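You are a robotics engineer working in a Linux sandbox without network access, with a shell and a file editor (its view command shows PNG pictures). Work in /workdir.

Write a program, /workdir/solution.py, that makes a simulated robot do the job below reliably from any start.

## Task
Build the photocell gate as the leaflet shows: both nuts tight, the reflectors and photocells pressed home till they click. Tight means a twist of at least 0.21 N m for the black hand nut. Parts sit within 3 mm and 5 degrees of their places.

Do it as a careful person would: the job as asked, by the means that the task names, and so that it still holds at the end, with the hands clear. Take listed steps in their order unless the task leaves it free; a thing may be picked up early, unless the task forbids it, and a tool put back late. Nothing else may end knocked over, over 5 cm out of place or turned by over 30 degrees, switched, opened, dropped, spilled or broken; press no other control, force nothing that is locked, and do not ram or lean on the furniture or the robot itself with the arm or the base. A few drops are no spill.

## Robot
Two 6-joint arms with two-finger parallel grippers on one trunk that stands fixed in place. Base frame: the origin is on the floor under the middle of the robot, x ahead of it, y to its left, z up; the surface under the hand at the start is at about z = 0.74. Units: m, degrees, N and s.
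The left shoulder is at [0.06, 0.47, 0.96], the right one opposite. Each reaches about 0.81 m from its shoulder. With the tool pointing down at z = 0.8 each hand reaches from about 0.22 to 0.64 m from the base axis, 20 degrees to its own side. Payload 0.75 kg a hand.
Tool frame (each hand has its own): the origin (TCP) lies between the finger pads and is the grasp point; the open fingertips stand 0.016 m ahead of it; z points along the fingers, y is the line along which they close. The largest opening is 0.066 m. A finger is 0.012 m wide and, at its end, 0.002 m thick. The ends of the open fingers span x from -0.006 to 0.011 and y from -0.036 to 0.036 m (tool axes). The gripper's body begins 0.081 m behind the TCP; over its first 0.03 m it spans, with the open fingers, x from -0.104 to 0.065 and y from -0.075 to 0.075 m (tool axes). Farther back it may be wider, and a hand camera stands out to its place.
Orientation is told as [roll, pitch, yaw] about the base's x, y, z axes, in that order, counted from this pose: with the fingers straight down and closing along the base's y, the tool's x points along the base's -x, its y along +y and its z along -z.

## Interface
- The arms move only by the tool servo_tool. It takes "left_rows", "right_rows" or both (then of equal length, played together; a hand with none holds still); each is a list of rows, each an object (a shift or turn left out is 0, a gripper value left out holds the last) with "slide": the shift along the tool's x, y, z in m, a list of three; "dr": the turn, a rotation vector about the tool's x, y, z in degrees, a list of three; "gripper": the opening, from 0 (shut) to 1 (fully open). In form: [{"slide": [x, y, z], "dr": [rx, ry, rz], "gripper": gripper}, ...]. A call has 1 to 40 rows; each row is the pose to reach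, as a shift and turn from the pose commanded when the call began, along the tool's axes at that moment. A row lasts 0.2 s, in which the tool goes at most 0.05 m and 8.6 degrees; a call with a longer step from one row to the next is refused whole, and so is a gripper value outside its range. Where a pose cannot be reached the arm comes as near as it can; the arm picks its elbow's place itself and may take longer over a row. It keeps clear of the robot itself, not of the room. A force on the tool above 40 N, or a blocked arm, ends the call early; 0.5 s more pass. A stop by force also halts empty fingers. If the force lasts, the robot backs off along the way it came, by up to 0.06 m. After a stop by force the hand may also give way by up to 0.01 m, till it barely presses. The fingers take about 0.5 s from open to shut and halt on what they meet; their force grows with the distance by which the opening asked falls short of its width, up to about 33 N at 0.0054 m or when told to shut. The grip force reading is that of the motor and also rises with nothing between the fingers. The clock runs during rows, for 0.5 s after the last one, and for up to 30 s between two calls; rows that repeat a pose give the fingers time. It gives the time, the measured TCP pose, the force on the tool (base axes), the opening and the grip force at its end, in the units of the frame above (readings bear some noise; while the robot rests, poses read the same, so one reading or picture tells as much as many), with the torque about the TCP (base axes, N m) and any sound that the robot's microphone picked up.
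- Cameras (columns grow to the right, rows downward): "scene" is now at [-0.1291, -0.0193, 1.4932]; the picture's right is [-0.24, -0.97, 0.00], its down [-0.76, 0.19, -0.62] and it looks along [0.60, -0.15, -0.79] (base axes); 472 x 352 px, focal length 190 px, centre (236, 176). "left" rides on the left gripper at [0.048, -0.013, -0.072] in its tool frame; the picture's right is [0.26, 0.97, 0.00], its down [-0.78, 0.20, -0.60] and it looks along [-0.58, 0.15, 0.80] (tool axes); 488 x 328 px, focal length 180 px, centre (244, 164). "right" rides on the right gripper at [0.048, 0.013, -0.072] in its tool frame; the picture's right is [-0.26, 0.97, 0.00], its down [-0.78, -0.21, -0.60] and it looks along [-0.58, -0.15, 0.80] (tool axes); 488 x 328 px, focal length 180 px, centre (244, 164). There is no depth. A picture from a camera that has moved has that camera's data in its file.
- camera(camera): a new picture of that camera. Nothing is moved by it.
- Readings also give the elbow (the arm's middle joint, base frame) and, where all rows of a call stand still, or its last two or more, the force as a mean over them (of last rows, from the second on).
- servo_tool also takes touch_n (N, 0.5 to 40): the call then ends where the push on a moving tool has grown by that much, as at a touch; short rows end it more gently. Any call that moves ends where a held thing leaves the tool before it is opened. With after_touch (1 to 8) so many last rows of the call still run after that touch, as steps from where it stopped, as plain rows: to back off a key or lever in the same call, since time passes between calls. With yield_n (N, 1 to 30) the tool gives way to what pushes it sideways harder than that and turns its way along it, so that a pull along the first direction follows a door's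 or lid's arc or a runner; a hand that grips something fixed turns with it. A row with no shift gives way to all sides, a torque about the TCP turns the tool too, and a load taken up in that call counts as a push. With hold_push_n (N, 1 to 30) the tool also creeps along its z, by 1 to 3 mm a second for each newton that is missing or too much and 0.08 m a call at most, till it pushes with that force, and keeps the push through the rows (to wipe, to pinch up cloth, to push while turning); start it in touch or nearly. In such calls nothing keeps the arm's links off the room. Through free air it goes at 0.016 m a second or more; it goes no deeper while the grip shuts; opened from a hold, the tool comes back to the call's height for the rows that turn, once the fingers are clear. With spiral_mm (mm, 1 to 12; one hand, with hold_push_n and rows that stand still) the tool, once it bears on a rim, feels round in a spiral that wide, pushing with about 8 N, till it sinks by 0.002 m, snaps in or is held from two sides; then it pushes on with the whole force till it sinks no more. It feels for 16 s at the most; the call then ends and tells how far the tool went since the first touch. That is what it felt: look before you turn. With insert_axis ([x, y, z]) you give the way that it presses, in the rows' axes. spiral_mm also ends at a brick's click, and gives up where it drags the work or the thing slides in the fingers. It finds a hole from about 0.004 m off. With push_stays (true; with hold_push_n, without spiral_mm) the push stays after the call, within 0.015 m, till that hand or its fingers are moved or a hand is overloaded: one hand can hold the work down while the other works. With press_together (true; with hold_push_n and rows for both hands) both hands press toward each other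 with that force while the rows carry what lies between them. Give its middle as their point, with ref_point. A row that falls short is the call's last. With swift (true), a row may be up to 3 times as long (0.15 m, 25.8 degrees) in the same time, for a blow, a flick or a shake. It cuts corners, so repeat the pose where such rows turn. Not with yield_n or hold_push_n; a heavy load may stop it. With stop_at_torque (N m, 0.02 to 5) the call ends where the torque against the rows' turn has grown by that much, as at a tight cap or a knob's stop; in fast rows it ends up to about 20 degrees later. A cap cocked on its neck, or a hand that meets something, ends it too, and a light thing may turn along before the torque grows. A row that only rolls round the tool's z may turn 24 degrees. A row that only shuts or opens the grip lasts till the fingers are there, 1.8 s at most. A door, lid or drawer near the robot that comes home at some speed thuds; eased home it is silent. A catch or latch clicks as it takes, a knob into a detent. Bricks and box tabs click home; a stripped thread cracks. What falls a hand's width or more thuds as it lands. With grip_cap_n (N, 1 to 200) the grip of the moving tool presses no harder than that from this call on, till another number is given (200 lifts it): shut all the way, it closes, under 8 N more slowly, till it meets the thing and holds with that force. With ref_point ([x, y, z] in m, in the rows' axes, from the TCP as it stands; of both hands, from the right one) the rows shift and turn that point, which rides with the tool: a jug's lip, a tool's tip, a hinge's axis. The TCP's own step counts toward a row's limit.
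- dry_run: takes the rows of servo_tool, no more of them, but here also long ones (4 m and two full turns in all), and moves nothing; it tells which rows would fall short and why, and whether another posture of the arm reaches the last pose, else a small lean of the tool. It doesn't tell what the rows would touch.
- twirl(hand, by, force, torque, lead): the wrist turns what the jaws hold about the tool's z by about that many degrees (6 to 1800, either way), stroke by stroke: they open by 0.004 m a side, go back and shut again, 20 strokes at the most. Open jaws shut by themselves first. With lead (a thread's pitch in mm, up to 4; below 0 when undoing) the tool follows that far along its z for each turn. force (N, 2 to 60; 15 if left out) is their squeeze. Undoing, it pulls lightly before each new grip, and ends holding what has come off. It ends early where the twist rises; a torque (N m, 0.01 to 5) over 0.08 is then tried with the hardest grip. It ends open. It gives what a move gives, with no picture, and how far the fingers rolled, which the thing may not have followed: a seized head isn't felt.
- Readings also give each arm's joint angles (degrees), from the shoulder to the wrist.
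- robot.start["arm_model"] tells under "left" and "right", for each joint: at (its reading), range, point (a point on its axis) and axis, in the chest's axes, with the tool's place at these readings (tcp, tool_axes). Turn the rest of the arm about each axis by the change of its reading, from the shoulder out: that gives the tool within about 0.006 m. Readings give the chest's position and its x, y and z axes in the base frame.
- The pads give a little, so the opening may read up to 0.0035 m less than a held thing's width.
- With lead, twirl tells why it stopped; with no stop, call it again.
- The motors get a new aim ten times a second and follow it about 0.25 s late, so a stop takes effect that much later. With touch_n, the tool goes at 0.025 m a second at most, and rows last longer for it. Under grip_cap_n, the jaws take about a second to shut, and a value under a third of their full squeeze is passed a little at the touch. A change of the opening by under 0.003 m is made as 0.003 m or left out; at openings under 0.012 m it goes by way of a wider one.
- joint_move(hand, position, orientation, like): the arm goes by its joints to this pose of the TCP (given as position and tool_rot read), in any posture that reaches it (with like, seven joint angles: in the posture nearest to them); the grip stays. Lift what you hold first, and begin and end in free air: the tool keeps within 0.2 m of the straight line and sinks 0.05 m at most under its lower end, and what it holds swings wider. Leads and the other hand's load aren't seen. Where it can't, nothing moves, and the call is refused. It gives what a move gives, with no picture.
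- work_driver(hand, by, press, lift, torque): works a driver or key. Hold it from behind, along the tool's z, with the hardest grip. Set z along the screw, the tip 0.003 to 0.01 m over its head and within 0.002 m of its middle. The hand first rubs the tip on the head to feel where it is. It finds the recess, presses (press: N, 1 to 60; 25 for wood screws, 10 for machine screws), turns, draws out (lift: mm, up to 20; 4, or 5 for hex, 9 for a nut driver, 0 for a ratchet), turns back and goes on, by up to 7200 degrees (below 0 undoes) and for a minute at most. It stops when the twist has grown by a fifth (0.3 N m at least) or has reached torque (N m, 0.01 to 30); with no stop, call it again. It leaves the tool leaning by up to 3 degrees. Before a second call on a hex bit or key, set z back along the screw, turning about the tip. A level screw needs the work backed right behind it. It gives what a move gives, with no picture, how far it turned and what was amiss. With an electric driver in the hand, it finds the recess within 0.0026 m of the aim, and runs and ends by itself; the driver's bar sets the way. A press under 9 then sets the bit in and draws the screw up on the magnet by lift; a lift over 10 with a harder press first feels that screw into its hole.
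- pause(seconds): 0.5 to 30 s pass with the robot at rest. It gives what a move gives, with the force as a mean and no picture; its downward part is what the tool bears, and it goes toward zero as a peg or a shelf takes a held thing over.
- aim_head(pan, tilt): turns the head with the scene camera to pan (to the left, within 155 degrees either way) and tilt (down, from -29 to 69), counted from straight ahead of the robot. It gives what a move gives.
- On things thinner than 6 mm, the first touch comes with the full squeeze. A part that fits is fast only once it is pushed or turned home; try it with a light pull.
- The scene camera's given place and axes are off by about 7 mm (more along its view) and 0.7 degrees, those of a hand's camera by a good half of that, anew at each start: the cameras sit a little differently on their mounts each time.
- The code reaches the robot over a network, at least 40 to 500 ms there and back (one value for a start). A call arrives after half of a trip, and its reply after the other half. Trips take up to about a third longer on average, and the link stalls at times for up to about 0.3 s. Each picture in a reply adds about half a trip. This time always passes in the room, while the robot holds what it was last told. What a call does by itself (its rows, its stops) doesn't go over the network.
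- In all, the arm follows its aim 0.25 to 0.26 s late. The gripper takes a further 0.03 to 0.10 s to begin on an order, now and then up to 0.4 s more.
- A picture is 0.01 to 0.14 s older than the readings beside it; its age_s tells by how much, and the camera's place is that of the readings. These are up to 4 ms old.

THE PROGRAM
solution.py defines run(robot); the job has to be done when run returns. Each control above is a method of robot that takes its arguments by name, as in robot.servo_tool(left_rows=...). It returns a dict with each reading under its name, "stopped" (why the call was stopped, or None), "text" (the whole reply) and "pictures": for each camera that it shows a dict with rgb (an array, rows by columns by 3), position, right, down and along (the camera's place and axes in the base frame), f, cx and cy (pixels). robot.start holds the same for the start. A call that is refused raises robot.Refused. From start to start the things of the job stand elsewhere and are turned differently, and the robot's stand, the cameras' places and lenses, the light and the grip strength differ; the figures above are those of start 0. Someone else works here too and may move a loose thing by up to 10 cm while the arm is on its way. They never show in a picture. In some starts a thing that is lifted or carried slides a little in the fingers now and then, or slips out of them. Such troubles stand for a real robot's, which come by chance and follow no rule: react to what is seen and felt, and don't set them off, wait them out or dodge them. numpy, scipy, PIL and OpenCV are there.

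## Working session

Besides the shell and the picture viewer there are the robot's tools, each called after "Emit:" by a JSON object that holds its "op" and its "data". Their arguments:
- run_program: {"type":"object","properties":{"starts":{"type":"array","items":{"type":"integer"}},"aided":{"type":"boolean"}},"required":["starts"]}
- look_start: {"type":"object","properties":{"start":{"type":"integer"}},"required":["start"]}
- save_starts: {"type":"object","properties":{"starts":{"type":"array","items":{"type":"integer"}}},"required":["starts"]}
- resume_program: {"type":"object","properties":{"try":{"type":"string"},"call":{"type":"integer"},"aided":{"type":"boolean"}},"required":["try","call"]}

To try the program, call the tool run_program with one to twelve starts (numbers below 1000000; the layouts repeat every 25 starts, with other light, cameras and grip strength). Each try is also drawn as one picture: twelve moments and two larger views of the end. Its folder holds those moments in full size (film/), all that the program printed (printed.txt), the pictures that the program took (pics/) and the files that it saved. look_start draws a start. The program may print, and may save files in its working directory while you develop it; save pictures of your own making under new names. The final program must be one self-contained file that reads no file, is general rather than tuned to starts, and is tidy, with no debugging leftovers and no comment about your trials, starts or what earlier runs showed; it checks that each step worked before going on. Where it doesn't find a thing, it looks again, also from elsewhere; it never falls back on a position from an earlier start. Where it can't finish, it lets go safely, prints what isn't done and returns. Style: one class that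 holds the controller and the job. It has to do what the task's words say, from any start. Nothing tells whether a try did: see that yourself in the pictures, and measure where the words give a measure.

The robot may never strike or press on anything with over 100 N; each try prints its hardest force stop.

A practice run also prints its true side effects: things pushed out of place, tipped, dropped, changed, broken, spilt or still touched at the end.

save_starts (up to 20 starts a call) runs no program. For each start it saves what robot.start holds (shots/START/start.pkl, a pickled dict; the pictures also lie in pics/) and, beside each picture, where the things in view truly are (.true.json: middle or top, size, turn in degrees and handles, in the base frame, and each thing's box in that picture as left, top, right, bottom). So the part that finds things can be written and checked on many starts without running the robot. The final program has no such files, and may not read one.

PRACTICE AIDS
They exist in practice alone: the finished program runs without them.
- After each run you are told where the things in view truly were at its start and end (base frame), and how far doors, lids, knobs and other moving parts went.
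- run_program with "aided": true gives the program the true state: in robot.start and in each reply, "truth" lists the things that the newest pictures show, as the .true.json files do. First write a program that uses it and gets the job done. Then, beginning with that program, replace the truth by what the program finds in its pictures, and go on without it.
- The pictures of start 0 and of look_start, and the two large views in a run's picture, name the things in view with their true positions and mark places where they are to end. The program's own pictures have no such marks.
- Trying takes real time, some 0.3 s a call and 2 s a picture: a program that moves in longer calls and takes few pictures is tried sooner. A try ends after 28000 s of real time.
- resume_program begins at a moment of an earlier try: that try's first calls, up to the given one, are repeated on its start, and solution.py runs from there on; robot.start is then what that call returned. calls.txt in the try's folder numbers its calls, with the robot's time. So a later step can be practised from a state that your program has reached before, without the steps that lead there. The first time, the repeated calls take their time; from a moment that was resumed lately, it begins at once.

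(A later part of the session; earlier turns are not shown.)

View /workdir/runs/039_start1026/film.png

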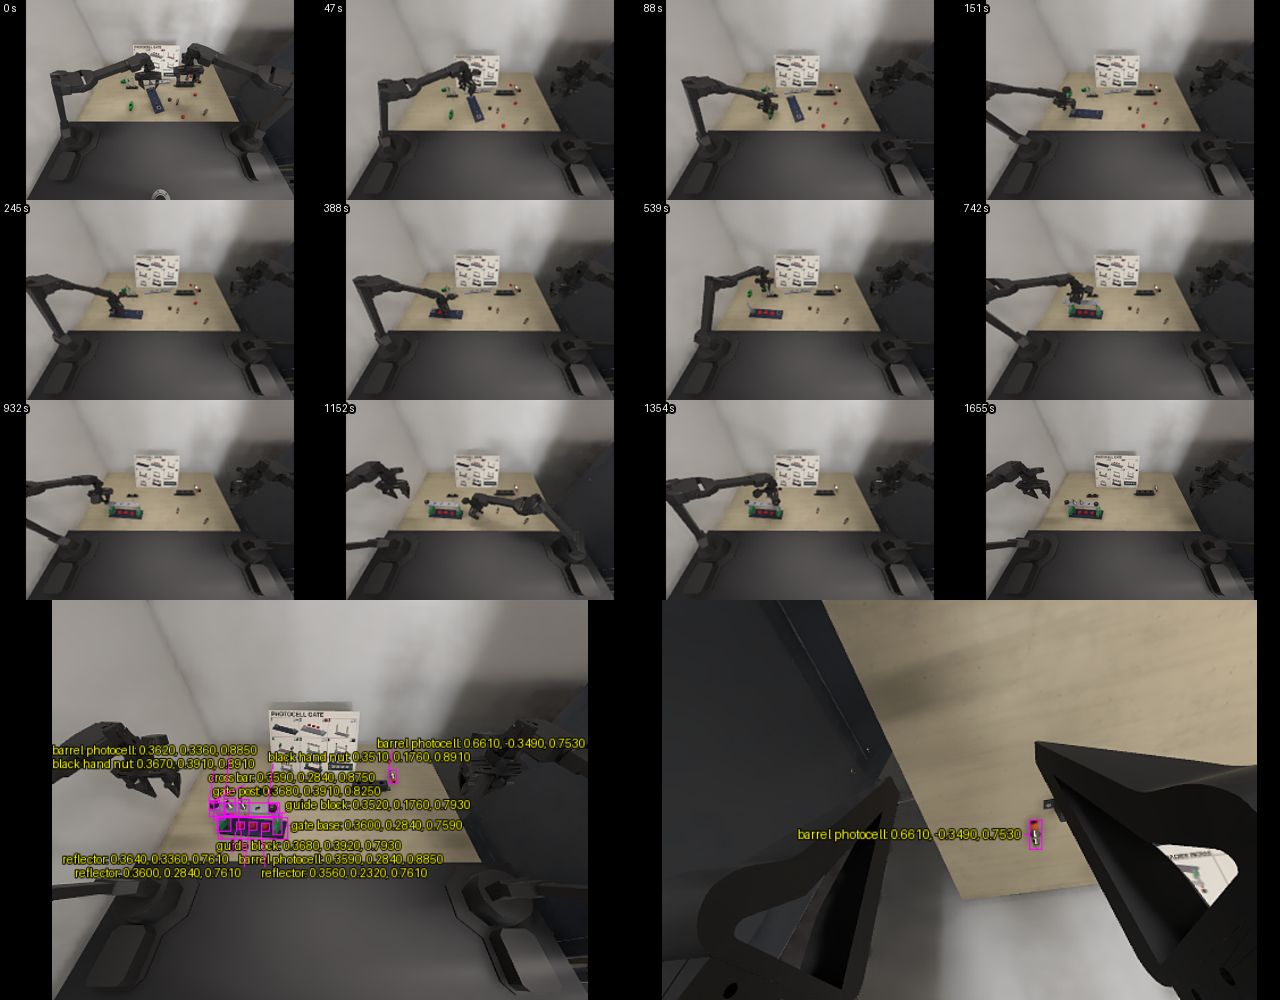

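```bash
cd /workdir; cat src/e_plan.py; ls runs/039_start1026; ls runs/039_start1026/pics | wc -l
```

```text
    # ------------------------------------------------------------ planning

    @staticmethod
    def awkward(hand, tool):
        """A cost for a tool pose: leaning, a turned wrist and a stretched arm are worse."""
        joints = backward(hand, tool)
        return (angle(tool[:3, 2], -Z) / 25 + (joints[5] / 90) ** 2 + (joints[3] / 40) ** 2 + ramp(-joints[2], -55, -30)
                + 2 * ramp(-joints[2], -44, -32) + 1.5 * ramp(joints[1], 64, 70)
                + 2 * (norm(tool[:2, 2]) > 0.1) * max(0, tool[2, 0]))

    def workable(self, hand, kind, tool, obstacles, rise=0.0):
        """The room around a hand that comes down to a tool pose and opens there; below zero if it cannot."""
        shape, above = gripper(hand, HANDLING[kind].opening), lifted(tool, rise + HOVER)
        if over_table(shape, tool) < 1.5 * MM or not (self.reaches(hand, tool) and self.reaches(hand, above, 0.5)):
            return -1
        return min(self.room(shape, pose, obstacles) for pose in [tool] + line(tool, above, 0.03)) - 2.5 * MM

    @staticmethod
    def rise(thing):
        """How far a thing has to be lifted to be free."""
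        depth = HANDLING[thing.kind].depth * MM + STUD * (thing.kind == "block") if thing.parent else 0
        return max(depth + 0.02, 0.03)

    def picks(self, hand, thing, pose, grasps, obstacles, sequel=lambda grasp: 0):
        """The grasps that can be taken on a thing at a pose, the best first. Costs are only worked out as needed."""
        tools = pose @ grasps.poses
        wrists = tools[:, :3, 3] - tools[:, :3, 2] * WRIST - SHOULDER[hand]
        likely = np.flatnonzero((tools[:, 2, 2] < -0.45) & (np.abs(tools[:, 2, 1]) < 0.3) & (norm(wrists) < 0.61))
        queue = [(grasps.costs[k], 0, k) for k in likely]
        heapify(queue)
        while queue and queue[0][0] < np.inf:
            cost, stage, k = heappop(queue)
            if stage == 0:
                heappush(queue, (cost + self.awkward(hand, tools[k]) + sequel(grasps.poses[k]), 1, k))
            elif stage == 1:
                room = self.workable(hand, thing.kind, tools[k], obstacles, self.rise(thing) - 0.03)
                if room > -4 * MM:
                    heappush(queue, (cost + 3 * ramp(-room, -0.012, 0) - 2 * min(room, 0) / MM, 2, k))
            else:
                yield cost, grasps.poses[k]

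    def entries(self, kind, place):
        """The poses, all alike, at which a part begins to go on at its place."""
        base = self.pose(self.base)
        if kind in ("reflector", "post"):
            mouth = apply(base, np.array([place, 0, HANDLING[kind].seat + HANDLING[kind].depth]) * MM)
        elif kind == "photocell":
            mouth = apply(self.pose(self.fitted("bar", 0)), np.array([place, 0, 15]) * MM)
        elif kind == "bar":
            tips = [apply(self.pose(self.fitted("post", x)), Z * 143 * MM) for x in POST_PLACES]
            mouth, base = np.mean(tips, 0), turn(Z, heading(tips[1] - tips[0]) - heading(base[:3, 0])) @ base
        else:
            mouth = apply(self.pose(self.fitted("post", place)), Z * (113 if kind == "block" else 143) * MM)
        return [frame(mouth, base[:3, :3]) @ turn(Z, spin) for spin in range(90 * (kind == "block"), 360, HANDLING[kind].period)]

    def best_entry(self, kind, place, grasp):
        """The cost and the number of the best of those poses for a grasp, if the hand has room at any."""
        obstacles = self.obstacles(*[self.fitted("post", place)] if kind == "block" else [])
        depth, options = HANDLING[kind].depth * MM, []
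        tools = [lifted(entry, -depth) @ grasp for entry in self.entries(kind, place)]
        for cost, k in sorted((self.awkward("left", tool), k) for k, tool in enumerate(tools)):
            if options and cost > min(options)[0]:
                break
            room = self.workable("left", kind, tools[k], obstacles, depth + STUD * (kind == "block")) + 2 * MM
            if room > 0:
                options.append((cost + 2 * ramp(-room, -0.008, 0), k))
        return min(options, default=None)

    def fitting_grasp(self, thing, pose, place):
        """The cost of the best grasp with which the left hand takes a part from a pose to its place, and the grasp."""
        if pose[2, 2] < 0.9 and thing.kind != "post":
            return None
        for cost, grasp in islice(self.picks("left", thing, pose, grasp_set(thing.kind, "fit"), self.obstacles(thing)), 12):
            if place is None or self.best_entry(thing.kind, place, grasp):
                return cost, grasp
        return None

    def free_spots(self, thing, obstacles):
        """Places on the table for a thing with their costs, the best first: roomy, and near the left arm."""
        spots = grid(np.arange(0.2, 0.7, 0.02), np.arange(-0.4, 0.6, 0.02))
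        points = np.vstack([apply(pose, shape.probes) for shape, pose, _ in obstacles])
        needs = 0.7 * np.clip(points[:, 2] - TABLE - 0.05, 0, 0.09)
        size = norm(thing.shape.half[:2]) if thing.kind != "bar" else 0.03
        room = np.min([cKDTree(points[needs >= need, :2]).query(spots)[0] - need
                       for need in (0, 0.02, 0.04, 0.06) if np.any(needs >= need)], 0) - size
        reach = norm(spots - SHOULDER["left"][:2])
        costs = (3 * ramp(-room, -0.05, 0) + 15 * np.maximum(reach - 0.53, 0) + 3 * (reach > 0.56)
                 + 2 * norm(spots - self.middle(thing)[:2]) + 2 * ramp(self.off_table(spots), -0.1, -0.03))
        good = np.flatnonzero((room > 5 * MM) & (self.off_table(spots) < -0.025 - size) & (reach > 0.27))
        return np.c_[costs, spots][good[np.argsort(costs[good])]]

    @staticmethod
    def rests(hand, kind, grasp):
        """Poses on the table that a grasp allows, with costs: the more moves are left to upright, the higher."""
        if kind in ("block", "bar"):
            attitudes = [(0, UPRIGHT), (0, UPSIDE_DOWN)] + [(20, ON_END), (20, inverse(ON_END)), (40, ON_SIDE),
                                                           (40, inverse(ON_SIDE))] * (kind == "block")
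        else:
            sideways = turn(unit(grasp[:3, 1] * [1, 1, 0]), 90)
            attitudes = [(0, UPRIGHT), (20, sideways), (20, inverse(sideways)), (40, UPSIDE_DOWN)]
        for cost, rest in attitudes:
            _, roll, pitch = rest[2, :3] @ grasp[:3, :3]
            if abs(roll) < 0.3 and pitch < -0.49:
                rest = on_table(kind, frame(-(rest[:3, :3] @ MODELS[kind].middle)) @ rest)
                drop = max(1.6 * MM - over_table(gripper(hand, HANDLING[kind].opening), rest @ grasp), 0)
                yield cost + 4 * drop / MM + 8 * (1 + pitch) ** 2, lifted(rest, drop)

    def put_down_pose(self, hand, thing, grasp, spots, obstacles):
        """The cost of the best pose in which a hand can set a thing down with a grasp, and that pose."""
        best = (np.inf, None)
        for rest_cost, rest in self.rests(hand, thing.kind, grasp):
            tool = rest @ grasp
            for cost, *spot in spots[norm(spots[:, 1:] - SHOULDER[hand][:2]) < 0.59 + WRIST * norm(tool[:2, 2])][:40]:
                if rest_cost + cost + angle(tool[:3, 2], -Z) / 25 > best[0]:
                    break
                for swing in (0, 30, -30, 60, -60):
                    yaw = heading(spot - SHOULDER[hand][:2]) + swing - heading(np.cross(tool[:3, 1], Z))
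                    pose = frame((*spot, 0)) @ turn(Z, yaw) @ rest
                    total = rest_cost + cost + self.awkward(hand, pose @ grasp)
                    if (total < best[0] and self.workable(hand, thing.kind, pose @ grasp, obstacles) > 4 * MM
                            and self.room(thing.shape, pose, obstacles) > 0.012):
                        best = (total, pose)
        return best

    def site(self):
        """The room that the finished gate takes up, as a list of obstacles."""
        return [(MODELS["gate"], self.base.local, 0)]

    def hemmed_in(self, thing):
        """Tells whether the finished gate would leave too little room for a loose part, or for a hand that takes it."""
        def pick_cost(more):
            grasps, obstacles = grasp_set(thing.kind, "move"), self.obstacles(thing) + more
            return min(next(self.picks(hand, thing, thing.local, grasps, obstacles), [np.inf])[0] for hand in HANDS)

        return norm(self.middle(thing) - self.middle(self.base)) < 0.3 and (
            self.room(thing.shape, thing.local, self.site()) < 0.012 or pick_cost(self.site()) > max(6, pick_cost([]) + 1))

    def plan_move(self, thing, keep_out):
        """The hand, the grasp and the new pose that best bring a thing upright within the left arm's reach."""
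        obstacles, best = self.obstacles(thing), (np.inf, None)
        spots = self.free_spots(thing, obstacles + keep_out)
        for hand in HANDS:
            def sequel(grasp):
                return min((cost for cost, _ in self.rests(hand, thing.kind, squared(thing.kind, grasp))), default=np.inf)

            tried, least = [], np.min(spots[norm(spots[:, 1:] - SHOULDER[hand][:2]) < 0.66, 0], initial=50)
            for cost, grasp in self.picks(hand, thing, self.pose(thing), grasp_set(thing.kind, "move"), obstacles, sequel):
                if cost + least > best[0] or len(tried) > 30:
                    break
                held = squared(thing.kind, grasp)
                attitude = np.r_[held[2, :3], held[2, 3] * 20, held[0, :3] * (thing.kind == "block")]
                if not any(norm(attitude - other) < 0.01 for other in tried):
                    tried.append(attitude)
                    more, pose = self.put_down_pose(hand, thing, held, spots, obstacles)
                    best = min(best, (cost - sequel(grasp) + more, (hand, grasp, pose)), key=lambda option: option[0])
        return best[1]

    def base_trouble(self, pose):
        """How hard it is to build on the base at a pose: out of the left arm's reach, or where its hand needs room."""
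        stations = apply(pose, np.array([[x, 0, 0] for x in POST_PLACES + PEG_PLACES]) * MM)[:, :2]
        reach, shoulder = norm(stations - SHOULDER["left"][:2]), SHOULDER["left"][:2]
        needed = [(HANDOVER, 0.17)] + [(self.middle(post)[:2], 0.145) for post in self.all_of("post") if post.seat is None]
        needed += [(shoulder + 0.58 * unit(bar.local[:2, 3] - shoulder), 0.17) for bar in self.all_of("bar")
                   if norm(bar.local[:2, 3] - shoulder) > 0.58]
        return (60 * max(reach.max() - 0.5, 0) + 60 * max(0.26 - reach.min(), 0)
                + 200 * max(stations[:, 1].max() + 0.145 - WALL, 0)
                + sum(80 * max(distance - norm(stations - place).min(), 0) for place, distance in needed))

    @staticmethod
    def bar_trouble(pose):
        """How far the left hand has to lean to grip the middle of the bar at a pose."""
        leans = np.arange(-60, 61, 5)
        wrists = apply(pose, np.c_[np.sin(leans * DEG), 0 * leans, np.cos(leans * DEG)] * (WRIST + 0.02)) - SHOULDER["left"]
        return np.min(np.abs(leans) / 12 + 150 * np.maximum(norm(wrists) - 0.575, 0))

    @staticmethod
    def grazed(shape, poses, things, margin):
        """The things that a shape comes within a margin of on its way, and nearer than it starts."""
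        return [thing for thing in things if min(gap(shape, pose, thing.shape, thing.local) for pose in poses)
                < min(gap(shape, poses[0], thing.shape, thing.local) - 2 * MM, margin)]

    def plan_tow(self, thing, trouble):
        """The cheapest straight pull at one end of a long thing: hand, grasp, poses on the way and parts in the way."""
        start, loose = self.pose(thing), [other for other in self.things if other is not thing and self.is_loose(other)]
        fixed, now, options = self.obstacles(thing, *loose), trouble(start), []
        for end in POST_PLACES:
            for pull in grid(np.arange(0.24, 0.6, 0.02), np.arange(-0.1, 0.58, 0.02)) - apply(start, X * end * MM)[:2]:
                if norm(pull) > 0.02 and pull @ start[:2, 0] * np.sign(end) > -0.5 * norm(pull):
                    cost = trouble(towed(start, end * MM, pull, [1])[0])
                    if cost < now - 0.7:
                        options.append((cost + 4 * norm(pull), end, tuple(pull)))
        best = (np.inf, None)
        for cost, end, pull in sorted(options):
            if cost > best[0]:
                break
            poses = towed(start, end * MM, np.array(pull), np.linspace(0, 1, int(norm(np.array(pull)) / 0.025) + 2))
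            least = min(self.room(thing.shape, start, fixed) - 2 * MM, 0.012)
            if (self.off_table(apply(poses[-1], thing.shape.hull)).max() > -0.015
                    or any(self.room(thing.shape, pose, fixed) < least for pose in poses[::-1])):
                continue
            in_way = self.grazed(thing.shape, poses, loose, 0.022)
            obstacles = self.obstacles(thing, *in_way)
            for hand in HANDS if cost + 0.7 * len(in_way) < best[0] else ():
                for more, grasp in islice(self.picks(hand, thing, start, grasp_set(thing.kind, end), obstacles), 6):
                    tools, total = [pose @ grasp for pose in poses], cost + 0.3 * more + 0.7 * len(in_way)
                    if total < best[0] and all(self.workable(hand, thing.kind, tool, fixed) > 0 for tool in tools[::-2]):
                        rest = [other for other in loose if not any(other is blocker for blocker in in_way)]
                        brushed = self.grazed(gripper(hand, HANDLING[thing.kind].opening), tools, rest, 0.015)
                        best = min(best, (total + 0.7 * len(brushed), (hand, grasp, poses, in_way + brushed)),
                                   key=lambda option: option[0])
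        return best[1]

    def plan_rake(self, bar):
        """The hand and the two poses between which its open fingers best draw the bar toward the robot."""
        start, obstacles, best = bar.local, self.obstacles(bar), (np.inf, None)
        for hand in HANDS:
            for cost, grasp in islice(self.picks(hand, bar, start, straddles(), obstacles), 40):
                # The bar swings about a point on the other side of its middle.
                place = round(apply(grasp, PAD)[0], 3) or MM
                hitch, pivot = apply(start, [X * place, -X * 0.009 / place])
                for more, length in enumerate((0.06, 0.035)):
                    pull = -length * start[:3, 1] * np.sign(start[0, 1])
                    end = frame(pivot) @ turn(Z, heading(hitch + pull - pivot) - heading(hitch - pivot)) @ frame(-pivot) @ start
                    if (cost + 3 * more < best[0] and self.workable(hand, "bar", frame(pull) @ start @ grasp, obstacles) > 0
                            and self.room(bar.shape, end, self.obstacles(bar, *self.all_of("leaflet"))) > -3 * MM):
                        best = (cost + 3 * more, (hand, start @ grasp, frame(pull) @ start @ grasp))
        return best[1]

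    @staticmethod
    def is_loose(thing):
        return thing.parent is None and thing.kind not in FIXED + ("base",)

calls.txt
film
film.png
pics
printed.txt
solution.py
306
```

```bash
cd /workdir; ./build.sh; cat plantest.py | head -60; cat rp.py | head -40; cat src/b_parts.py
```

```text
built
# planning on true layouts, without the robot
from off import *
import json
def world(s):
    T={}
    for st in (s,s+25):
      for c in ['scene','left','right']:
        f=f'shots/{st}/pics/000_{c}.true.json'
        if os.path.exists(f):
            for t in json.load(open(f))['things']: T.setdefault((t['name'],tuple(np.round(t['centre'],2))),t)
    r=Fake({},{});r.start=pickle.load(open(f'shots/{s}/start.pkl','rb'));g=GateBuilder(r)
    g.table_edge=np.array([[-1,0,.21],[1,0,-1.],[0,1,-.65],[0,-1,-.6]]);D=doubts(1,1,1,1);dx=.05*(s==17)
    for t in T.values():
        k=NAME[t['name']]
        if k=='post' or any(norm(g.middle(x)-t['centre'])<.015 for x in g.all_of(k)): continue
        p=frame([*t['centre'][:2],TABLE])@turn(Z,t['yaw'])
        if k=='block': p=p@turn(Z,90)
        if k=='leaflet': p=p@frame([0,-.0965,0])
        if t['tilt']>45: p=on_table(k,p@ON_SIDE@frame(-MODELS[k].middle))
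        g.add(k,None,p,D)
    g.admit('stand',frame([.56+dx,.27,TABLE])@turn(Z,90),D);g.add('rack',None,frame([.587+dx,-.225,TABLE])@turn(Z,90),D)
    return g
def P(p): return '(%.2f,%.2f,%.0f)'%(p[0,3],p[1,3],heading(p[:3,0]))
def shift(g,t,keep=()):
    pl=g.plan_move(t,list(keep) or g.site())
    if not pl: return f' !{t.kind}{P(t.local)}'
    h,gr,p=pl;o=f' {t.kind[:3]}{h[0]}{angle((t.local@gr)[:3,2],-Z):.0f}e{backward(h,t.local@gr)[2]:.0f}>{angle((p@gr)[:3,2],-Z):.0f}e{backward(h,p@gr)[2]:.0f}';t.local=p;return o
def tow(g,t,tr):
    if tr(t.local)<1: return ' ok'
    pl=g.plan_tow(t,tr)
    if not pl: return ' !TOW'
    h,gr,ps,way=pl;o=f' tow{h[0]}{angle((ps[0]@gr)[:3,2],-Z):.0f}e{backward(h,ps[0]@gr)[2]:.0f}{P(ps[0])}>{P(ps[-1])}'
    for x in way: o+=shift(g,x,[(t.shape,p,.02) for p in ps])
    t.local=ps[-1];return o+' |'
if __name__=='__main__':
  for s in map(int,sys.argv[1:]):
    g=world(s);t0=time.time();o=f'{s}:'+tow(g,g.base,g.base_trouble)
    if g.base_trouble(g.base.local)>2: o+=tow(g,g.base,g.base_trouble)
    o+=' T%.1f'%g.base_trouble(g.base.local)
    for kind,places in (('reflector',PEG_PLACES),('post',POST_PLACES),('block',POST_PLACES),('bar',(0,)),('nut',POST_PLACES),('photocell',PEG_PLACES)):
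        for pl in places:
            c=[t for t in g.all_of(kind) if t.seat is None]
            if not c: continue
            t=min(c,key=lambda t:norm(g.middle(t)-[.25,0,.74]))
            for k in range(3):
                f=g.fitting_grasp(t,g.pose(t),pl)
                if f: break
                o+=(x:=tow(g,t,g.bar_trouble) if kind=='bar' and g.bar_trouble(t.local)>2.5 else shift(g,t))
                if x.startswith(' !'): break
            else: o+=f' !FIT{kind}'
            if f and (angle(f[1][:3,2],-Z)>1 or backward('left',g.pose(t)@f[1])[2]<42): o+=f' [{kind[:3]} {angle(f[1][:3,2],-Z):.0f}e{backward("left",g.pose(t)@f[1])[2]:.0f}]'
            g.attach(t,g.base,frame(np.array([pl,0,HANDLING[kind].seat])*MM)@turn(Z,90*(kind=='block')),doubts(1,1,1,1));t.seat=pl
    print(o,'%.0fs'%(time.time()-t0),flush=True)
# helpers to replay logged runs from checkpoints
from off import *
import glob,an14
def ck(run,pattern):
    out=[]
    for f in glob.glob(f'/workdir/runs/{run}/ck_{pattern}.pkl'): out.append(pickle.load(open(f,'rb')))
    return sorted(out,key=lambda x:x[0])
def state(d):
    g=GateBuilder.__new__(GateBuilder);g.__dict__=pickle.loads(pickle.dumps(d));g.robot=Fake({},{});g.__dict__.setdefault('lifted_kinds',set())
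    for t in g.things: t.shape=MODELS['empty stand' if t.kind=='stand' else t.kind]
    return g
def replies(run): return an14.load(f'/workdir/runs/{run}/replies.pkl')
def P(p): return '(%.0f,%.0f,%.0f y%.0f t%.0f)'%(*p[:3,3]*1e3,heading(p[:3,0]),angle(p[:3,2],Z))
import functools
replies=functools.lru_cache(8)(replies)
def at(run,n,after=False):
    "controller as it was before (after) the look with call number n"
    g=state(pickle.load(open(f'/workdir/runs/{run}/states/{n}{"a" if after else ""}.pkl','rb')));c,k,r=replies(run)[n]
    g.cam=k['camera'];g.robot.pic=r['pictures'][g.cam];g.truth=r.get('truth',[]);return g
def looks(run): return sorted(int(os.path.basename(f)[:-5]) for f in glob.glob(f'/workdir/runs/{run}/states/*a.pkl'))
def rectify(g,t,v,z0=-5,z1=90,w=16,s=10):
    pose=g.placed(v)[[x is t for x in g.things].index(True)];eye=inverse(pose)[:3,3];side=unit(np.cross(Z,eye))
    zz,uu=np.meshgrid(np.arange(z0,z1,1/s),np.arange(-w,w,1/s));pts=apply(pose,(zz[...,None]*Z+uu[...,None]*side)*MM)
    im=cv2.remap(g.robot.pic['rgb'][...,::-1],project(v,pts).astype(np.float32),None,cv2.INTER_CUBIC)
    im=(255*(im/255.)**.7).astype(np.uint8)
    for z in range(0,z1,5): im[:14 if z%10==0 else 7,int((z-z0)*s)]=(0,0,255)
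    for u in range(-15,16,5): im[min(int((u+w)*s),len(im)-1),::6]=(255,0,0)
    return im
POST_PLACES, PEG_PLACES, STAND_PLACES = (-108, 108), (-52, 0, 52), (-26, 26)
BLOCK_OUTLINE = np.array([[14, 14], [40, 6], [40, -6], [14, -14]])
POST = [(stack(box(1, 1), (0, 12), (4.5, 15), (113, 15), (114, 13)), GREY),
        (stack(disc(1, corners=12), (114, 8), (141, 8), (143.5, 6.3)), CHROME)]
STAND = [(prism(box(113, 32), 0, 4), BLACK)] + [(prism(box(23, 23, x), 4, 14), BLACK) for x in STAND_PLACES]
MODELS = {
    "base": model([(prism(box(270, 79.6), 0.5, 11.5), BLUE_OR_BLACK)]
                  + [(prism(box(30, 30, x), 11.5, 37), GREY) for x in POST_PLACES]
                  + [(prism(disc(7, x, corners=12), 11.5, 19.5), CHROME) for x in PEG_PLACES],
                  [(box(18, 18, x), 37) for x in POST_PLACES]
                  + [(disc(8, x, y, 12), 12) for x in POST_PLACES for y in (-28, 28)]),
    "reflector": model([(prism(disc(29.7), 0.7, 13.9), RED)], rounded=True),
    "post": model(POST),
    "block": model([(prism(np.vstack([BLOCK_OUTLINE, -BLOCK_OUTLINE]), 0, 30), GREEN)], [(box(16.8, 16.8), 30)]),
    "bar": model([(prism(box(252, 31.8), 0.5, 14.5), GREY)],
                 [(disc(8.6, x, corners=12), 14.5) for x in POST_PLACES] + [(disc(18.3, x), 14.5) for x in PEG_PLACES]),
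    "nut": model([(prism(disc(30.8), 0.8, 15.6), BLACK)], [(disc(13.7), 17)]),
    "photocell": model([(prism(disc(16.7), 0.5, 19.5), ORANGE_OR_PINK), (prism(disc(17.8), 19.5, 64), CHROME),
                        (prism(disc(25), 40, 44), VAGUE), (prism(disc(12.5), 64, 72), CHROME),
                        (stack(disc(1), (72, 15.5), (79.7, 15.5), (85, 12.8)), CHROME)]),
    "rack": model([(prism(box(160, 36), 0, 43), BLACK), (prism(box(198, 24), 0, 3.5), BLACK)],
                  [(disc(20, x), 43) for x in PEG_PLACES]),
    "stand": model(STAND + [(points + [x, 0, 5], colour) for points, colour in POST for x in STAND_PLACES]),
    "empty stand": model(STAND),
    "gate": model([(prism(box(270, 80), 0, 68), BLUE), (prism(box(252, 32), 68, 160), GREY)], step=6 * MM),
    "leaflet": model([([[x, y, z] for x in (-210, 210) for y, z in ((0, 1), (133, 265), (134, 264), (1, 0))], GREY)], step=8 * MM),
}
# What the hands must keep clear of wherever the things are: the robot's own trunk and the wall beside the table.
WALL = 0.63
SURROUNDINGS = [(model([(corners, GREY)], step=0.05), np.eye(4), 0) for corners in (
    prism(box(200, 1200, 83), 700, 862), prism(box(900, 100, 500, WALL / MM + 50), 700, 1400))]
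FINGER_SOLIDS = [np.array([[8.8, 0, 16.3], [-1.2, 0, 16.1], [8.8, 1, 16.3], [-1.2, 1, 16.1], [20.3, 5, -40], [20.8, 24, -39],
                           [-21, 0, -52], [-19, 25, -58], [20.3, 6, -60], [20.3, 25, -60]]),
                 np.array([[x, y, z] for y in (5, 26) for x, z in
                           ((21, -38), (26, -43.5), (28, -49.5), (26, -56.5), (21, -85), (-26, -85), (-22, -52))])]
FINGER = model([(points, BLACK) for points in FINGER_SOLIDS])
FINGER_CORNERS = np.array([[8.4, 0.63, 17.7], [-1.24, 0.02, 16.09], [20.72, 28.04, -43.75], [-24.53, 6.52, -48.38]]) * MM
WIDEST, FINGERTIP_RANGE = 66, 0.11


@lru_cache(None)
def gripper(hand, opening):
    """A hand's model for an opening in millimetres: fingers, camera, rail, wrist and the bracket behind it."""
    fingers = [(points + [0, opening / 2, 0]) * [1, side, 1] for points in FINGER_SOLIDS for side in (1, -1)]
    camera = [[x, y * np.sign(CAMERA[hand][1, 3]), z] for y in (2, 27)
              for x, z in ((52, -67), (66, -80), (56, -95), (20, -105), (20, -90), (40, -77))]
    body = [prism(box(48, 152), -108, -81), prism(box(64, 64), -235, -108), prism(box(85, 52, -62), -150, -103)]
    return model([(points, BLACK) for points in fingers + [camera] + body], step=6 * MM)
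```

Emit:
{"op": "run_program", "data": {"starts": [1026], "aided": true}}

```text
start 1026: the program ran to its end; ended at 1744 s after 776 calls; force stops 0; side effects: none; picture: runs/040_start1026/film.png
truly, at the start (base frame, m): gate base middle [0.422, 0.052, 0.759], turned 20.0 degrees; gate post middle [0.56, 0.296, 0.816], turned -90.0 degrees; guide block middle [0.349, 0.241, 0.755], turned 87.0 degrees; gate post middle [0.56, 0.244, 0.816], turned -90.0 degrees; guide block middle [0.637, 0.348, 0.755], turned -159.0 degrees; cross bar middle [0.621, 0.037, 0.747], turned -82.0 degrees; black hand nut middle [0.417, -0.077, 0.748], turned 77.0 degrees; black hand nut middle [0.632, -0.378, 0.748], turned -100.0 degrees; barrel photocell middle [0.279, -0.337, 0.783], turned -83.0 degrees; reflector middle [0.712, -0.31, 0.747], turned 20.0 degrees; barrel photocell middle [0.374, -0.136, 0.783], turned 121.0 degrees; reflector middle [0.256, -0.17, 0.747], turned 51.0 degrees; barrel photocell middle [0.661, -0.349, 0.753], turned 92.0 degrees; reflector middle [0.473, -0.307, 0.747], turned 8.0 degrees
truly, at the end (base frame, m): gate base middle [0.359, 0.282, 0.759], turned 85.0 degrees; gate post middle [0.351, 0.175, 0.825], turned -96.0 degrees; guide block middle [0.351, 0.174, 0.793], turned 84.0 degrees; gate post middle [0.368, 0.389, 0.825], turned -7.0 degrees; guide block middle [0.368, 0.39, 0.793], turned -97.0 degrees; cross bar middle [0.359, 0.282, 0.875], turned -94.0 degrees; black hand nut middle [0.368, 0.389, 0.891], turned 134.0 degrees; black hand nut middle [0.351, 0.175, 0.891], turned 116.0 degrees; barrel photocell middle [0.359, 0.282, 0.885], turned -40.0 degrees; reflector middle [0.355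, 0.23, 0.761], turned 76.0 degrees; barrel photocell middle [0.363, 0.334, 0.885], turned 178.0 degrees; reflector middle [0.363, 0.334, 0.761], turned -165.0 degrees; barrel photocell middle [0.356, 0.23, 0.885], turned -109.0 degrees; reflector middle [0.359, 0.282, 0.761], turned 61.0 degrees
Setback: the photocell does not lie as it seemed to
The gate is built.
LEFT [] 776 calls cpu 82
```

```bash
cd /workdir; grep -n -E "survey|search|photocell|SETBACK|LEAN" runs/040_start1026/log.txt | cut -c1-420 | tail -40; tail -60 runs/039_start1026/calls.txt | cut -c1-160
```

```text
1:[27 64s] survey ['photocell'] bas(416,47,741 y-161 t0)t3 pos(556,238,745 y90 t0)t3 pos(557,290,746 y89 t0)t3 bar(616,30,740 y97 t0)t3 blo(345,238,740 y-4 t0)t3 blo(635,342,740 y110 t0)t3 ref(248,-175,740 y-0 t0)t3 ref(465,-313,740 y0 t0)t3 ref(704,-318,740 y0 t0)t3 nut(410,-82,740 y1 t0)t3 nut(623,-385,740 y1 t0)t3 pho(367,-141,740 y-0 t0)t2 pho(611,-360,751 y92 t91)t3
2:[27 64s] search ['photocell']
3:[30 70s] searched [] bas(416,47,741 y-161 t0)t3 pos(556,238,745 y90 t0)t3 pos(557,290,746 y89 t0)t3 bar(615,30,740 y97 t0)t3 blo(345,238,740 y-4 t0)t3 blo(635,342,740 y110 t0)t3 ref(248,-175,740 y-0 t0)t3 ref(465,-313,740 y0 t0)t3 ref(704,-318,740 y0 t0)t3 nut(409,-82,740 y1 t0)t3 nut(623,-385,740 y1 t0)t3 pho(367,-141,740 y-0 t0)t2 pho(612,-359,752 y90 t91)t3 pho(270,-342,740 y-0 t0)t1
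161:[594 1378s] checkpoint photocell-52_594
162:[594 1378s] pick right photocell (366,-143,740 y-1 t0) lean 0
165:[612 1411s] pick left photocell (318,21,740 y17 t0) lean 0
168:[629 1450s]   lined up [0. 0.] photocell est [-51.9   0.8 190.2] z-axis [-0.4  0.1] yaw -29.8 fit 0.83 0.60 0.79 TRUE [-54.1  -1.7 193. ] tilt 1 yaw 3
175:[642 1468s]   accept? photocell est [-52.1  -0.1 144.6] z-axis [-0.3 -0.4] yaw 0.0 fit 0.79 0.50 0.74 TRUE [-52.2  -0.5 145. ] tilt 0 yaw 3
176:[642 1468s] DONE photocell -52
177:[643 1470s] checkpoint photocell0_643
178:[643 1470s] pick right photocell (270,-342,740 y0 t0) lean 0
181:[663 1505s] pick left photocell (318,21,740 y32 t0) lean 0
182:[672 1526s]   SLID photocell [-2.1  0.2 -3.2  0.8 -0.3  0.1] 1 0.85 0.67
185:[678 1540s]   lined up [0. 0.] photocell est [  0.3   1.  189.8] z-axis [-0.2  0. ] yaw 44.8 fit 0.79 0.57 0.78 TRUE [ -2.   -0.2 192. ] tilt 0 yaw -36
192:[690 1557s]   accept? photocell est [ -0.3   0.3 144.1] z-axis [ 0.3 -0.3] yaw -0.1 fit 0.76 0.50 0.73 TRUE [  0.1  -1.  145. ] tilt 0 yaw -35
193:[690 1557s] DONE photocell 0
194:[691 1558s] checkpoint photocell52_691
195:[691 1558s] pick right photocell (613,-357,749 y85 t92) lean 43
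196:SETBACK the photocell does not lie as it seemed to
197:[695 1570s] checkpoint photocell52_695
198:[695 1570s] pick right photocell (612,-358,750 y91 t90) lean 17
201:[711 1600s] pick left photocell (324,-22,751 y151 t90) lean 30
202:[721 1628s]   SLID photocell [-1.6  0.2  0.1 -1.  -0.7 -0.8] 1 0.81 0.66
204:[723 1637s]   SLID photocell [ 0.6 -0.  -0.6  0.6  4.  -0.1] 1 0.81 0.60
206:[728 1646s] pick left photocell (480,499,740 y-146 t0) lean 0
209:[740 1670s]   lined up [0. 0.] photocell est [ 52.    1.3 189.7] z-axis [-0.1  0. ] yaw -0.2 fit 0.72 0.62 0.81 TRUE [ 50.2  -0.6 192. ] tilt 1 yaw -14
216:[752 1688s]   accept? photocell est [ 52.    0.  144.4] z-axis [-0.1 -0.2] yaw 0.0 fit 0.77 0.50 0.73 TRUE [ 52.2  -0.4 146. ] tilt 1 yaw -14
217:[752 1688s] DONE photocell 52
218:[756 1700s] LEAN -1.71 +-0.18 TRUE -1.2 base [0.359, 0.282, 0.759] 85.0 posts [(-1, 0.825), (-2, 0.826)]
229:[775 1736s] LEAN -0.03 +-0.18 TRUE 0.3 base [0.359, 0.282, 0.759] 85.0 posts [(-1, 0.825), (-2, 0.825)]
672 1539.6 s servo_tool
673 1540.9 s servo_tool
674 1542.2 s servo_tool
675 1544.8 s servo_tool
676 1546.2 s servo_tool
677 1547.4 s servo_tool
678 1548.5 s servo_tool
679 1550.0 s servo_tool
680 1552.1 s servo_tool
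681 1553.6 s servo_tool
682 1553.8 s camera
683 1557.2 s servo_tool
684 1560.8 s servo_tool
685 1560.9 s camera
686 1563.4 s servo_tool
687 1563.5 s camera
688 1565.5 s servo_tool
689 1567.0 s servo_tool
690 1569.3 s servo_tool
691 1569.4 s camera
692 1574.7 s servo_tool
693 1574.8 s camera
694 1577.0 s servo_tool
695 1578.5 s servo_tool
696 1580.6 s servo_tool
697 1582.1 s servo_tool
698 1582.3 s camera
699 1591.0 s servo_tool
700 1596.9 s servo_tool
701 1597.0 s camera
702 1599.5 s servo_tool
703 1599.7 s camera
704 1601.6 s servo_tool
705 1603.1 s servo_tool
706 1604.6 s servo_tool
707 1606.1 s servo_tool
708 1607.6 s servo_tool
709 1609.9 s servo_tool
710 1610.1 s camera
711 1616.8 s servo_tool
712 1616.9 s camera
713 1619.0 s servo_tool
714 1619.1 s camera
715 1621.3 s servo_tool
716 1622.6 s servo_tool
717 1623.9 s servo_tool
718 1625.2 s servo_tool
719 1626.4 s servo_tool
720 1629.1 s servo_tool
721 1630.5 s servo_tool
722 1631.8 s servo_tool
723 1632.9 s servo_tool
724 1634.4 s servo_tool
725 1636.5 s servo_tool
726 1637.9 s servo_tool
727 1638.1 s camera
728 1642.8 s servo_tool
729 1648.5 s servo_tool
730 1648.7 s camera
731 1655.3 s servo_tool
```

```bash
cd /workdir; grep -n -E "^def |^[A-Z_, ]+ =|^@" src/b_models.py src/b_vision.py src/a_geometry.py | cut -c1-150 | head -120; sed -n '/^HANDLING/,$p' src/*.py | sed -n 1,110p
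```

```text
src/b_models.py:4:RED, ORANGE, ORANGE_OR_PINK, GREEN, BLUE, BLUE_OR_BLACK, GREY, BLACK, CHROME, VAGUE = range(10)
src/b_models.py:5:FAR = 0.04
src/b_models.py:8:def box(length, width, x=0, y=0):
src/b_models.py:12:def disc(diameter, x=0, y=0, corners=24):
src/b_models.py:17:def stack(outline, *levels):
src/b_models.py:22:def prism(outline, bottom, top):
src/b_models.py:26:def model(solids, rims=(), step=2 * MM, rounded=False):
src/b_models.py:63:def gap(shape, pose, other, other_pose):
src/b_models.py:74:def over_table(shape, pose):
src/b_vision.py:3:def ramp(values, low, high):
src/b_vision.py:7:def project(view, points):
src/b_vision.py:11:def inside(view, pixels, margin=3):
src/b_vision.py:15:def pixel_values(layers, layer, pixels):
src/b_vision.py:20:def silhouette(view, shape, pose, but_colours=()):
src/b_vision.py:29:def grown(mask, pixels):
src/b_vision.py:33:def describe(view, rgb, on_table):
src/b_vision.py:61:def hidden(points, blockers):
src/b_vision.py:79:def outline(view, shape, pose, blockers):
src/b_vision.py:101:def edge_motion(view, edges):
src/b_vision.py:108:def doubt(view, edges, covariance):
src/b_vision.py:114:def search(view, edges, covariance, random):
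src/b_vision.py:136:def edge_offsets(view, pixels, normals, reach):
src/b_vision.py:151:def measure(view, edges, reach):
src/b_vision.py:167:def find_eye(hand, picture, opening):
src/a_geometry.py:19:MM = 1e-3
src/a_geometry.py:20:TABLE = 0.74
src/a_geometry.py:21:X, Y, Z = np.eye(3)
src/a_geometry.py:26:def frame(place=(0, 0, 0), axes=np.eye(3)):
src/a_geometry.py:32:def twist(vector):
src/a_geometry.py:36:def untwist(pose):
src/a_geometry.py:40:def turn(axis, degrees):
src/a_geometry.py:44:def inverse(pose):
src/a_geometry.py:48:def apply(pose, points):
src/a_geometry.py:52:def adjoint(pose):
src/a_geometry.py:57:def norm(vectors):
src/a_geometry.py:61:def unit(vectors):
src/a_geometry.py:65:def angle(a, b):
src/a_geometry.py:69:def heading(vector):
src/a_geometry.py:73:def wrap(degrees, period=360):
src/a_geometry.py:77:def grid(*ranges):
src/a_geometry.py:81:def line(start, end, step=5 * MM):
src/a_geometry.py:88:def lifted(pose, height):
src/a_geometry.py:92:def aligned(pose, point, direction):
src/a_geometry.py:101:HANDS = ("left", "right")
src/a_geometry.py:102:DOWN = turn(Y, 180)
src/a_geometry.py:103:SHOULDER = {"left": np.array([0.06, 0.47, 0.96]), "right": np.array([0.06, -0.47, 0.96])}
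src/a_geometry.py:104:JOINT_SIGN = {"left": np.array([-1, 1, 1, -1, 1, -1]), "right": np.ones(6)}
src/a_geometry.py:105:UPPER_ARM, FOREARM, WRIST = np.array([0.05955, 0, 0.3]), 0.3, 0.1997
src/a_geometry.py:106:JOINT_LOW, JOINT_HIGH = np.array([-100, -40, 22, -120, 8, -170]), np.array([100, 70, 160, 120, 122, 170])
src/a_geometry.py:107:CAMERA = {hand: frame([0.048, 0.013 * side, -0.072], Rotation.from_matrix(np.transpose(
src/a_geometry.py:112:def arm_links(hand, joints):
src/a_geometry.py:121:def forward(hand, joints):
src/a_geometry.py:125:def backward(hand, pose):
src/a_geometry.py:138:def calibrated(hand, joints, errors):
HANDLING = {
    "reflector": Record(width=30, opening=44, period=15, heights=(12.3, 14), leans=(0,), seat=14, depth=6, sure=3.5),
    "post": Record(width=15, opening=29, period=90, heights=(85, 100), leans=range(0, -50, -11), seat=13.7, depth=24, sure=8),
    "block": Record(width=28, opening=48, period=180, heights=(25,), leans=(0, -10, -20), seat=38, depth=89, sure=8),
    "bar": Record(width=32, opening=46, period=180, heights=(10.5, 13, 15.8), leans=(0, -10, -20, -30), seat=127, depth=30, sure=17),
    "nut": Record(width=30, opening=44, period=15, heights=(11.5, 14), leans=(0,), seat=142, depth=15, sure=4),
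    "photocell": Record(width=18, opening=32, period=15, heights=(57,), leans=(0,), seat=101.5, depth=40, sure=8),
    "base": Record(width=30, opening=44, period=90, heights=(26,)),
}
STEPS = [(kind, place) for kind, places in (
    ("reflector", PEG_PLACES), ("post", POST_PLACES), ("block", POST_PLACES), ("bar", (0,)), ("nut", POST_PLACES),
    ("photocell", PEG_PLACES)) for place in places]
CLICKING = ("reflector", "photocell")
# What sways as one when the posts lean, the height about which it does, and how far its top may stand aside.
SWAYING, SOCKET, MOST_LEAN = ("post", "bar", "nut", "photocell"), 25 * MM, 1.3 * MM
# Where a part is tried in turn if it does not go on, along and across the base.
SHIFTS = [0.85 * MM * np.sqrt(k) * np.array([np.cos(2.4 * k), np.sin(2.4 * k)]) for k in (0, 0, *range(2, 16))]
# Parts that hide their places from the camera, and from how far aside (tool axes) those places are first looked at.
LOOK_FROM = {"bar": (0.06, -0.035, 0), "nut": (-0.03, 0, 0), "block": (0, 0, 0)}
# Parts whose foot is seen from one side only, and by how much that misleads along the tool's x.
AIM_OFF = {"photocell": -1.2 * MM, "reflector": 0.5 * MM}
PAD = np.array([3, 0, 10]) * MM
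# How a thing may sit in the fingers after a grip, and how it may slide there later, with the odds against that.
GRIP_DOUBT = np.array([1.2 * MM, 0.4 * MM, 1.5 * MM, 1 * DEG, 0.8 * DEG, 0.6 * DEG])
SLIPS = [(odds, swing, np.array([slide * MM, 0.1 * MM, slide * MM, roll * DEG, sway * DEG, 0.1 * DEG]))
         for odds, swing, slide, roll, sway in [(0, 0, 0.4, 0.3, 0.5), (5, 0, 3, 1, 5), (10, 0, 8, 1.5, 12)]
         + [(16, swing, 6, 1.5, 12) for swing in (-30, 30, -60, 60, -90, 90)]]
HOVER, STUD = 0.045, 0.03
FULL_GRIP, LIGHT_GRIP = 200, 12
# Twists in N m beyond the wrist's friction: what is aimed at, and the least that counts as tight with a margin.
TWIST, LEAST_TWIST = 0.34, 0.28
STROKE = 158
TABLE_POINTS = [np.array([x, y, TABLE]) for x, y in (
    (0.32, 0.05), (0.58, 0.05), (0.66, 0.3), (0.36, 0.3), (0.72, 0.2), (0.4, 0.5), (0.62, 0.48), (0.25, 0.2))]
HANDOVER = np.array([0.29, -0.01])
PARK = {"left": frame([0.3, 0.45, 1.03]) @ DOWN, "right": frame([0.3, -0.45, 1.03]) @ DOWN}
SAG = np.array([0, -1.05, -0.55, 0, 0, 0])
FRICTION = np.array([0.25, 0.65, 0.45, 0.12, 0.05, 0.25])
STIFFNESS = np.array([3.3, 3.3, 3.3, 0.9, 0.9, 0.21])
LEAST_STEP = np.array([0.05, 0.1, 0.1, 0.04, 0.04, 0.3])
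JOINT_SPARE = np.array([3, 0.6, 6, 8, 4, 14])
# Raised where a step did not work out and has to be begun again.
Setback = RuntimeError


def doubts(slide, rise, tilt, spin):
    """Standard deviations of a pose, from millimetres and degrees."""
    return np.r_[np.array([slide, slide, rise]) * MM, np.array([tilt, tilt, spin]) * DEG]


def resting_doubts(pose, slide):
    """Doubts about a thing that rests at a pose: only an upright one on the table is sure to be level."""
    return doubts(slide, 0.3, 0.1, 3) if pose[2, 2] > 0.9999 and pose[2, 3] < TABLE + 2 * MM else doubts(slide, 2, 4, 4)


def shimmers(kind, pose):
    """Tells whether a thing is a lying photocell: it mirrors the table, so its outline is easily mistaken."""
    return kind == "photocell" and pose[2, 2] < 0.7


def on_table(kind, pose):
    return lifted(pose, 0.5 * MM - over_table(MODELS[kind], pose))


def reversed_pose(kind, pose):
    return pose @ frame(Z * ENDS[kind].length * MM) @ UPSIDE_DOWN


def seat_pose(kind, place):
    return frame(np.array([place, 0, HANDLING[kind].seat]) * MM) @ turn(Z, 90 * (kind == "block"))


def grasp_at(place, spin, lean, roll=0, aside=0):
    """The tool's pose in a part's frame with the pads at a place in it."""
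    return frame(np.array(place) * MM) @ turn(Z, spin) @ turn(X, roll) @ turn(Y, lean) @ DOWN @ frame(-PAD - X * aside * MM)


@lru_cache(None)
def grasp_set(kind, purpose):
    """Grasps with their costs, to fit a part, to move it, or (given a place along it) to tow it."""
    handling, towing = HANDLING[kind], purpose in POST_PLACES
    leans = handling.leans if purpose == "fit" else range(-50, 1, 5) if towing else range(-180, 180, 5)
    rolls = (0, -7, 7, -14, 14) if towing and kind == "bar" else (0,)
    asides = (0, 3, 6) if purpose == "move" else (-PAD[0] / MM,) if kind == "nut" else (0,)
    heights = handling.heights + ((7.5, 4) if purpose == "move" and kind in ("reflector", "nut") else ())
    grasps = [(min(abs(height - handling.heights[0]) / 4, 1.5) + abs(roll) / 7 + aside / 2,
               grasp_at((purpose if towing else 0, 0, height), spin, lean, roll, aside))
              for height, spin, lean, roll, aside in grid(heights, range(0, 360, handling.period), leans, rolls, asides)]
    if kind == "block" and purpose == "move":
        # One that lies on its side is taken by a wing, and one that is far off may be taken askew.
        grasps += [(0, frame(Z * 15 * MM) @ ON_SIDE @ grasp_at((wing, 0, 0), spin, lean))
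                   for wing, spin, lean in grid((-22, 22), (0, 180), leans)]
        grasps += [(4 + (abs(skew) + abs(roll)) / 4, grasp_at((0, 0, 20), spin + skew, lean, roll))
                   for spin, skew, lean, roll in grid((0, 180), (-22, -11, 11, 22), range(-55, 0, 5), (-14, -7, 0, 7, 14))]
    return Record(costs=np.array([cost for cost, _ in grasps]), poses=np.array([pose for _, pose in grasps]))


@lru_cache(None)
def straddles():
    """Poses with their costs in which the open fingers stand askew on both sides of the bar."""
    options = grid(range(-96, 97, 48), (0, 180), (-34, -17, 0, 17, 34), range(-60, 1, 5))
    return Record(costs=np.abs(options[:, 0]) / 96 + np.abs(options[:, 2]) / 17,
                  poses=np.array([grasp_at((place, 0, 11.5), spin + skew, lean) for place, spin, skew, lean in options]))


def squared(kind, grasp):
    """A grasp as it is once the pads have turned a block flat to them."""
    return inverse(aligned(inverse(grasp), PAD, Y)) if kind == "block" else grasp
```

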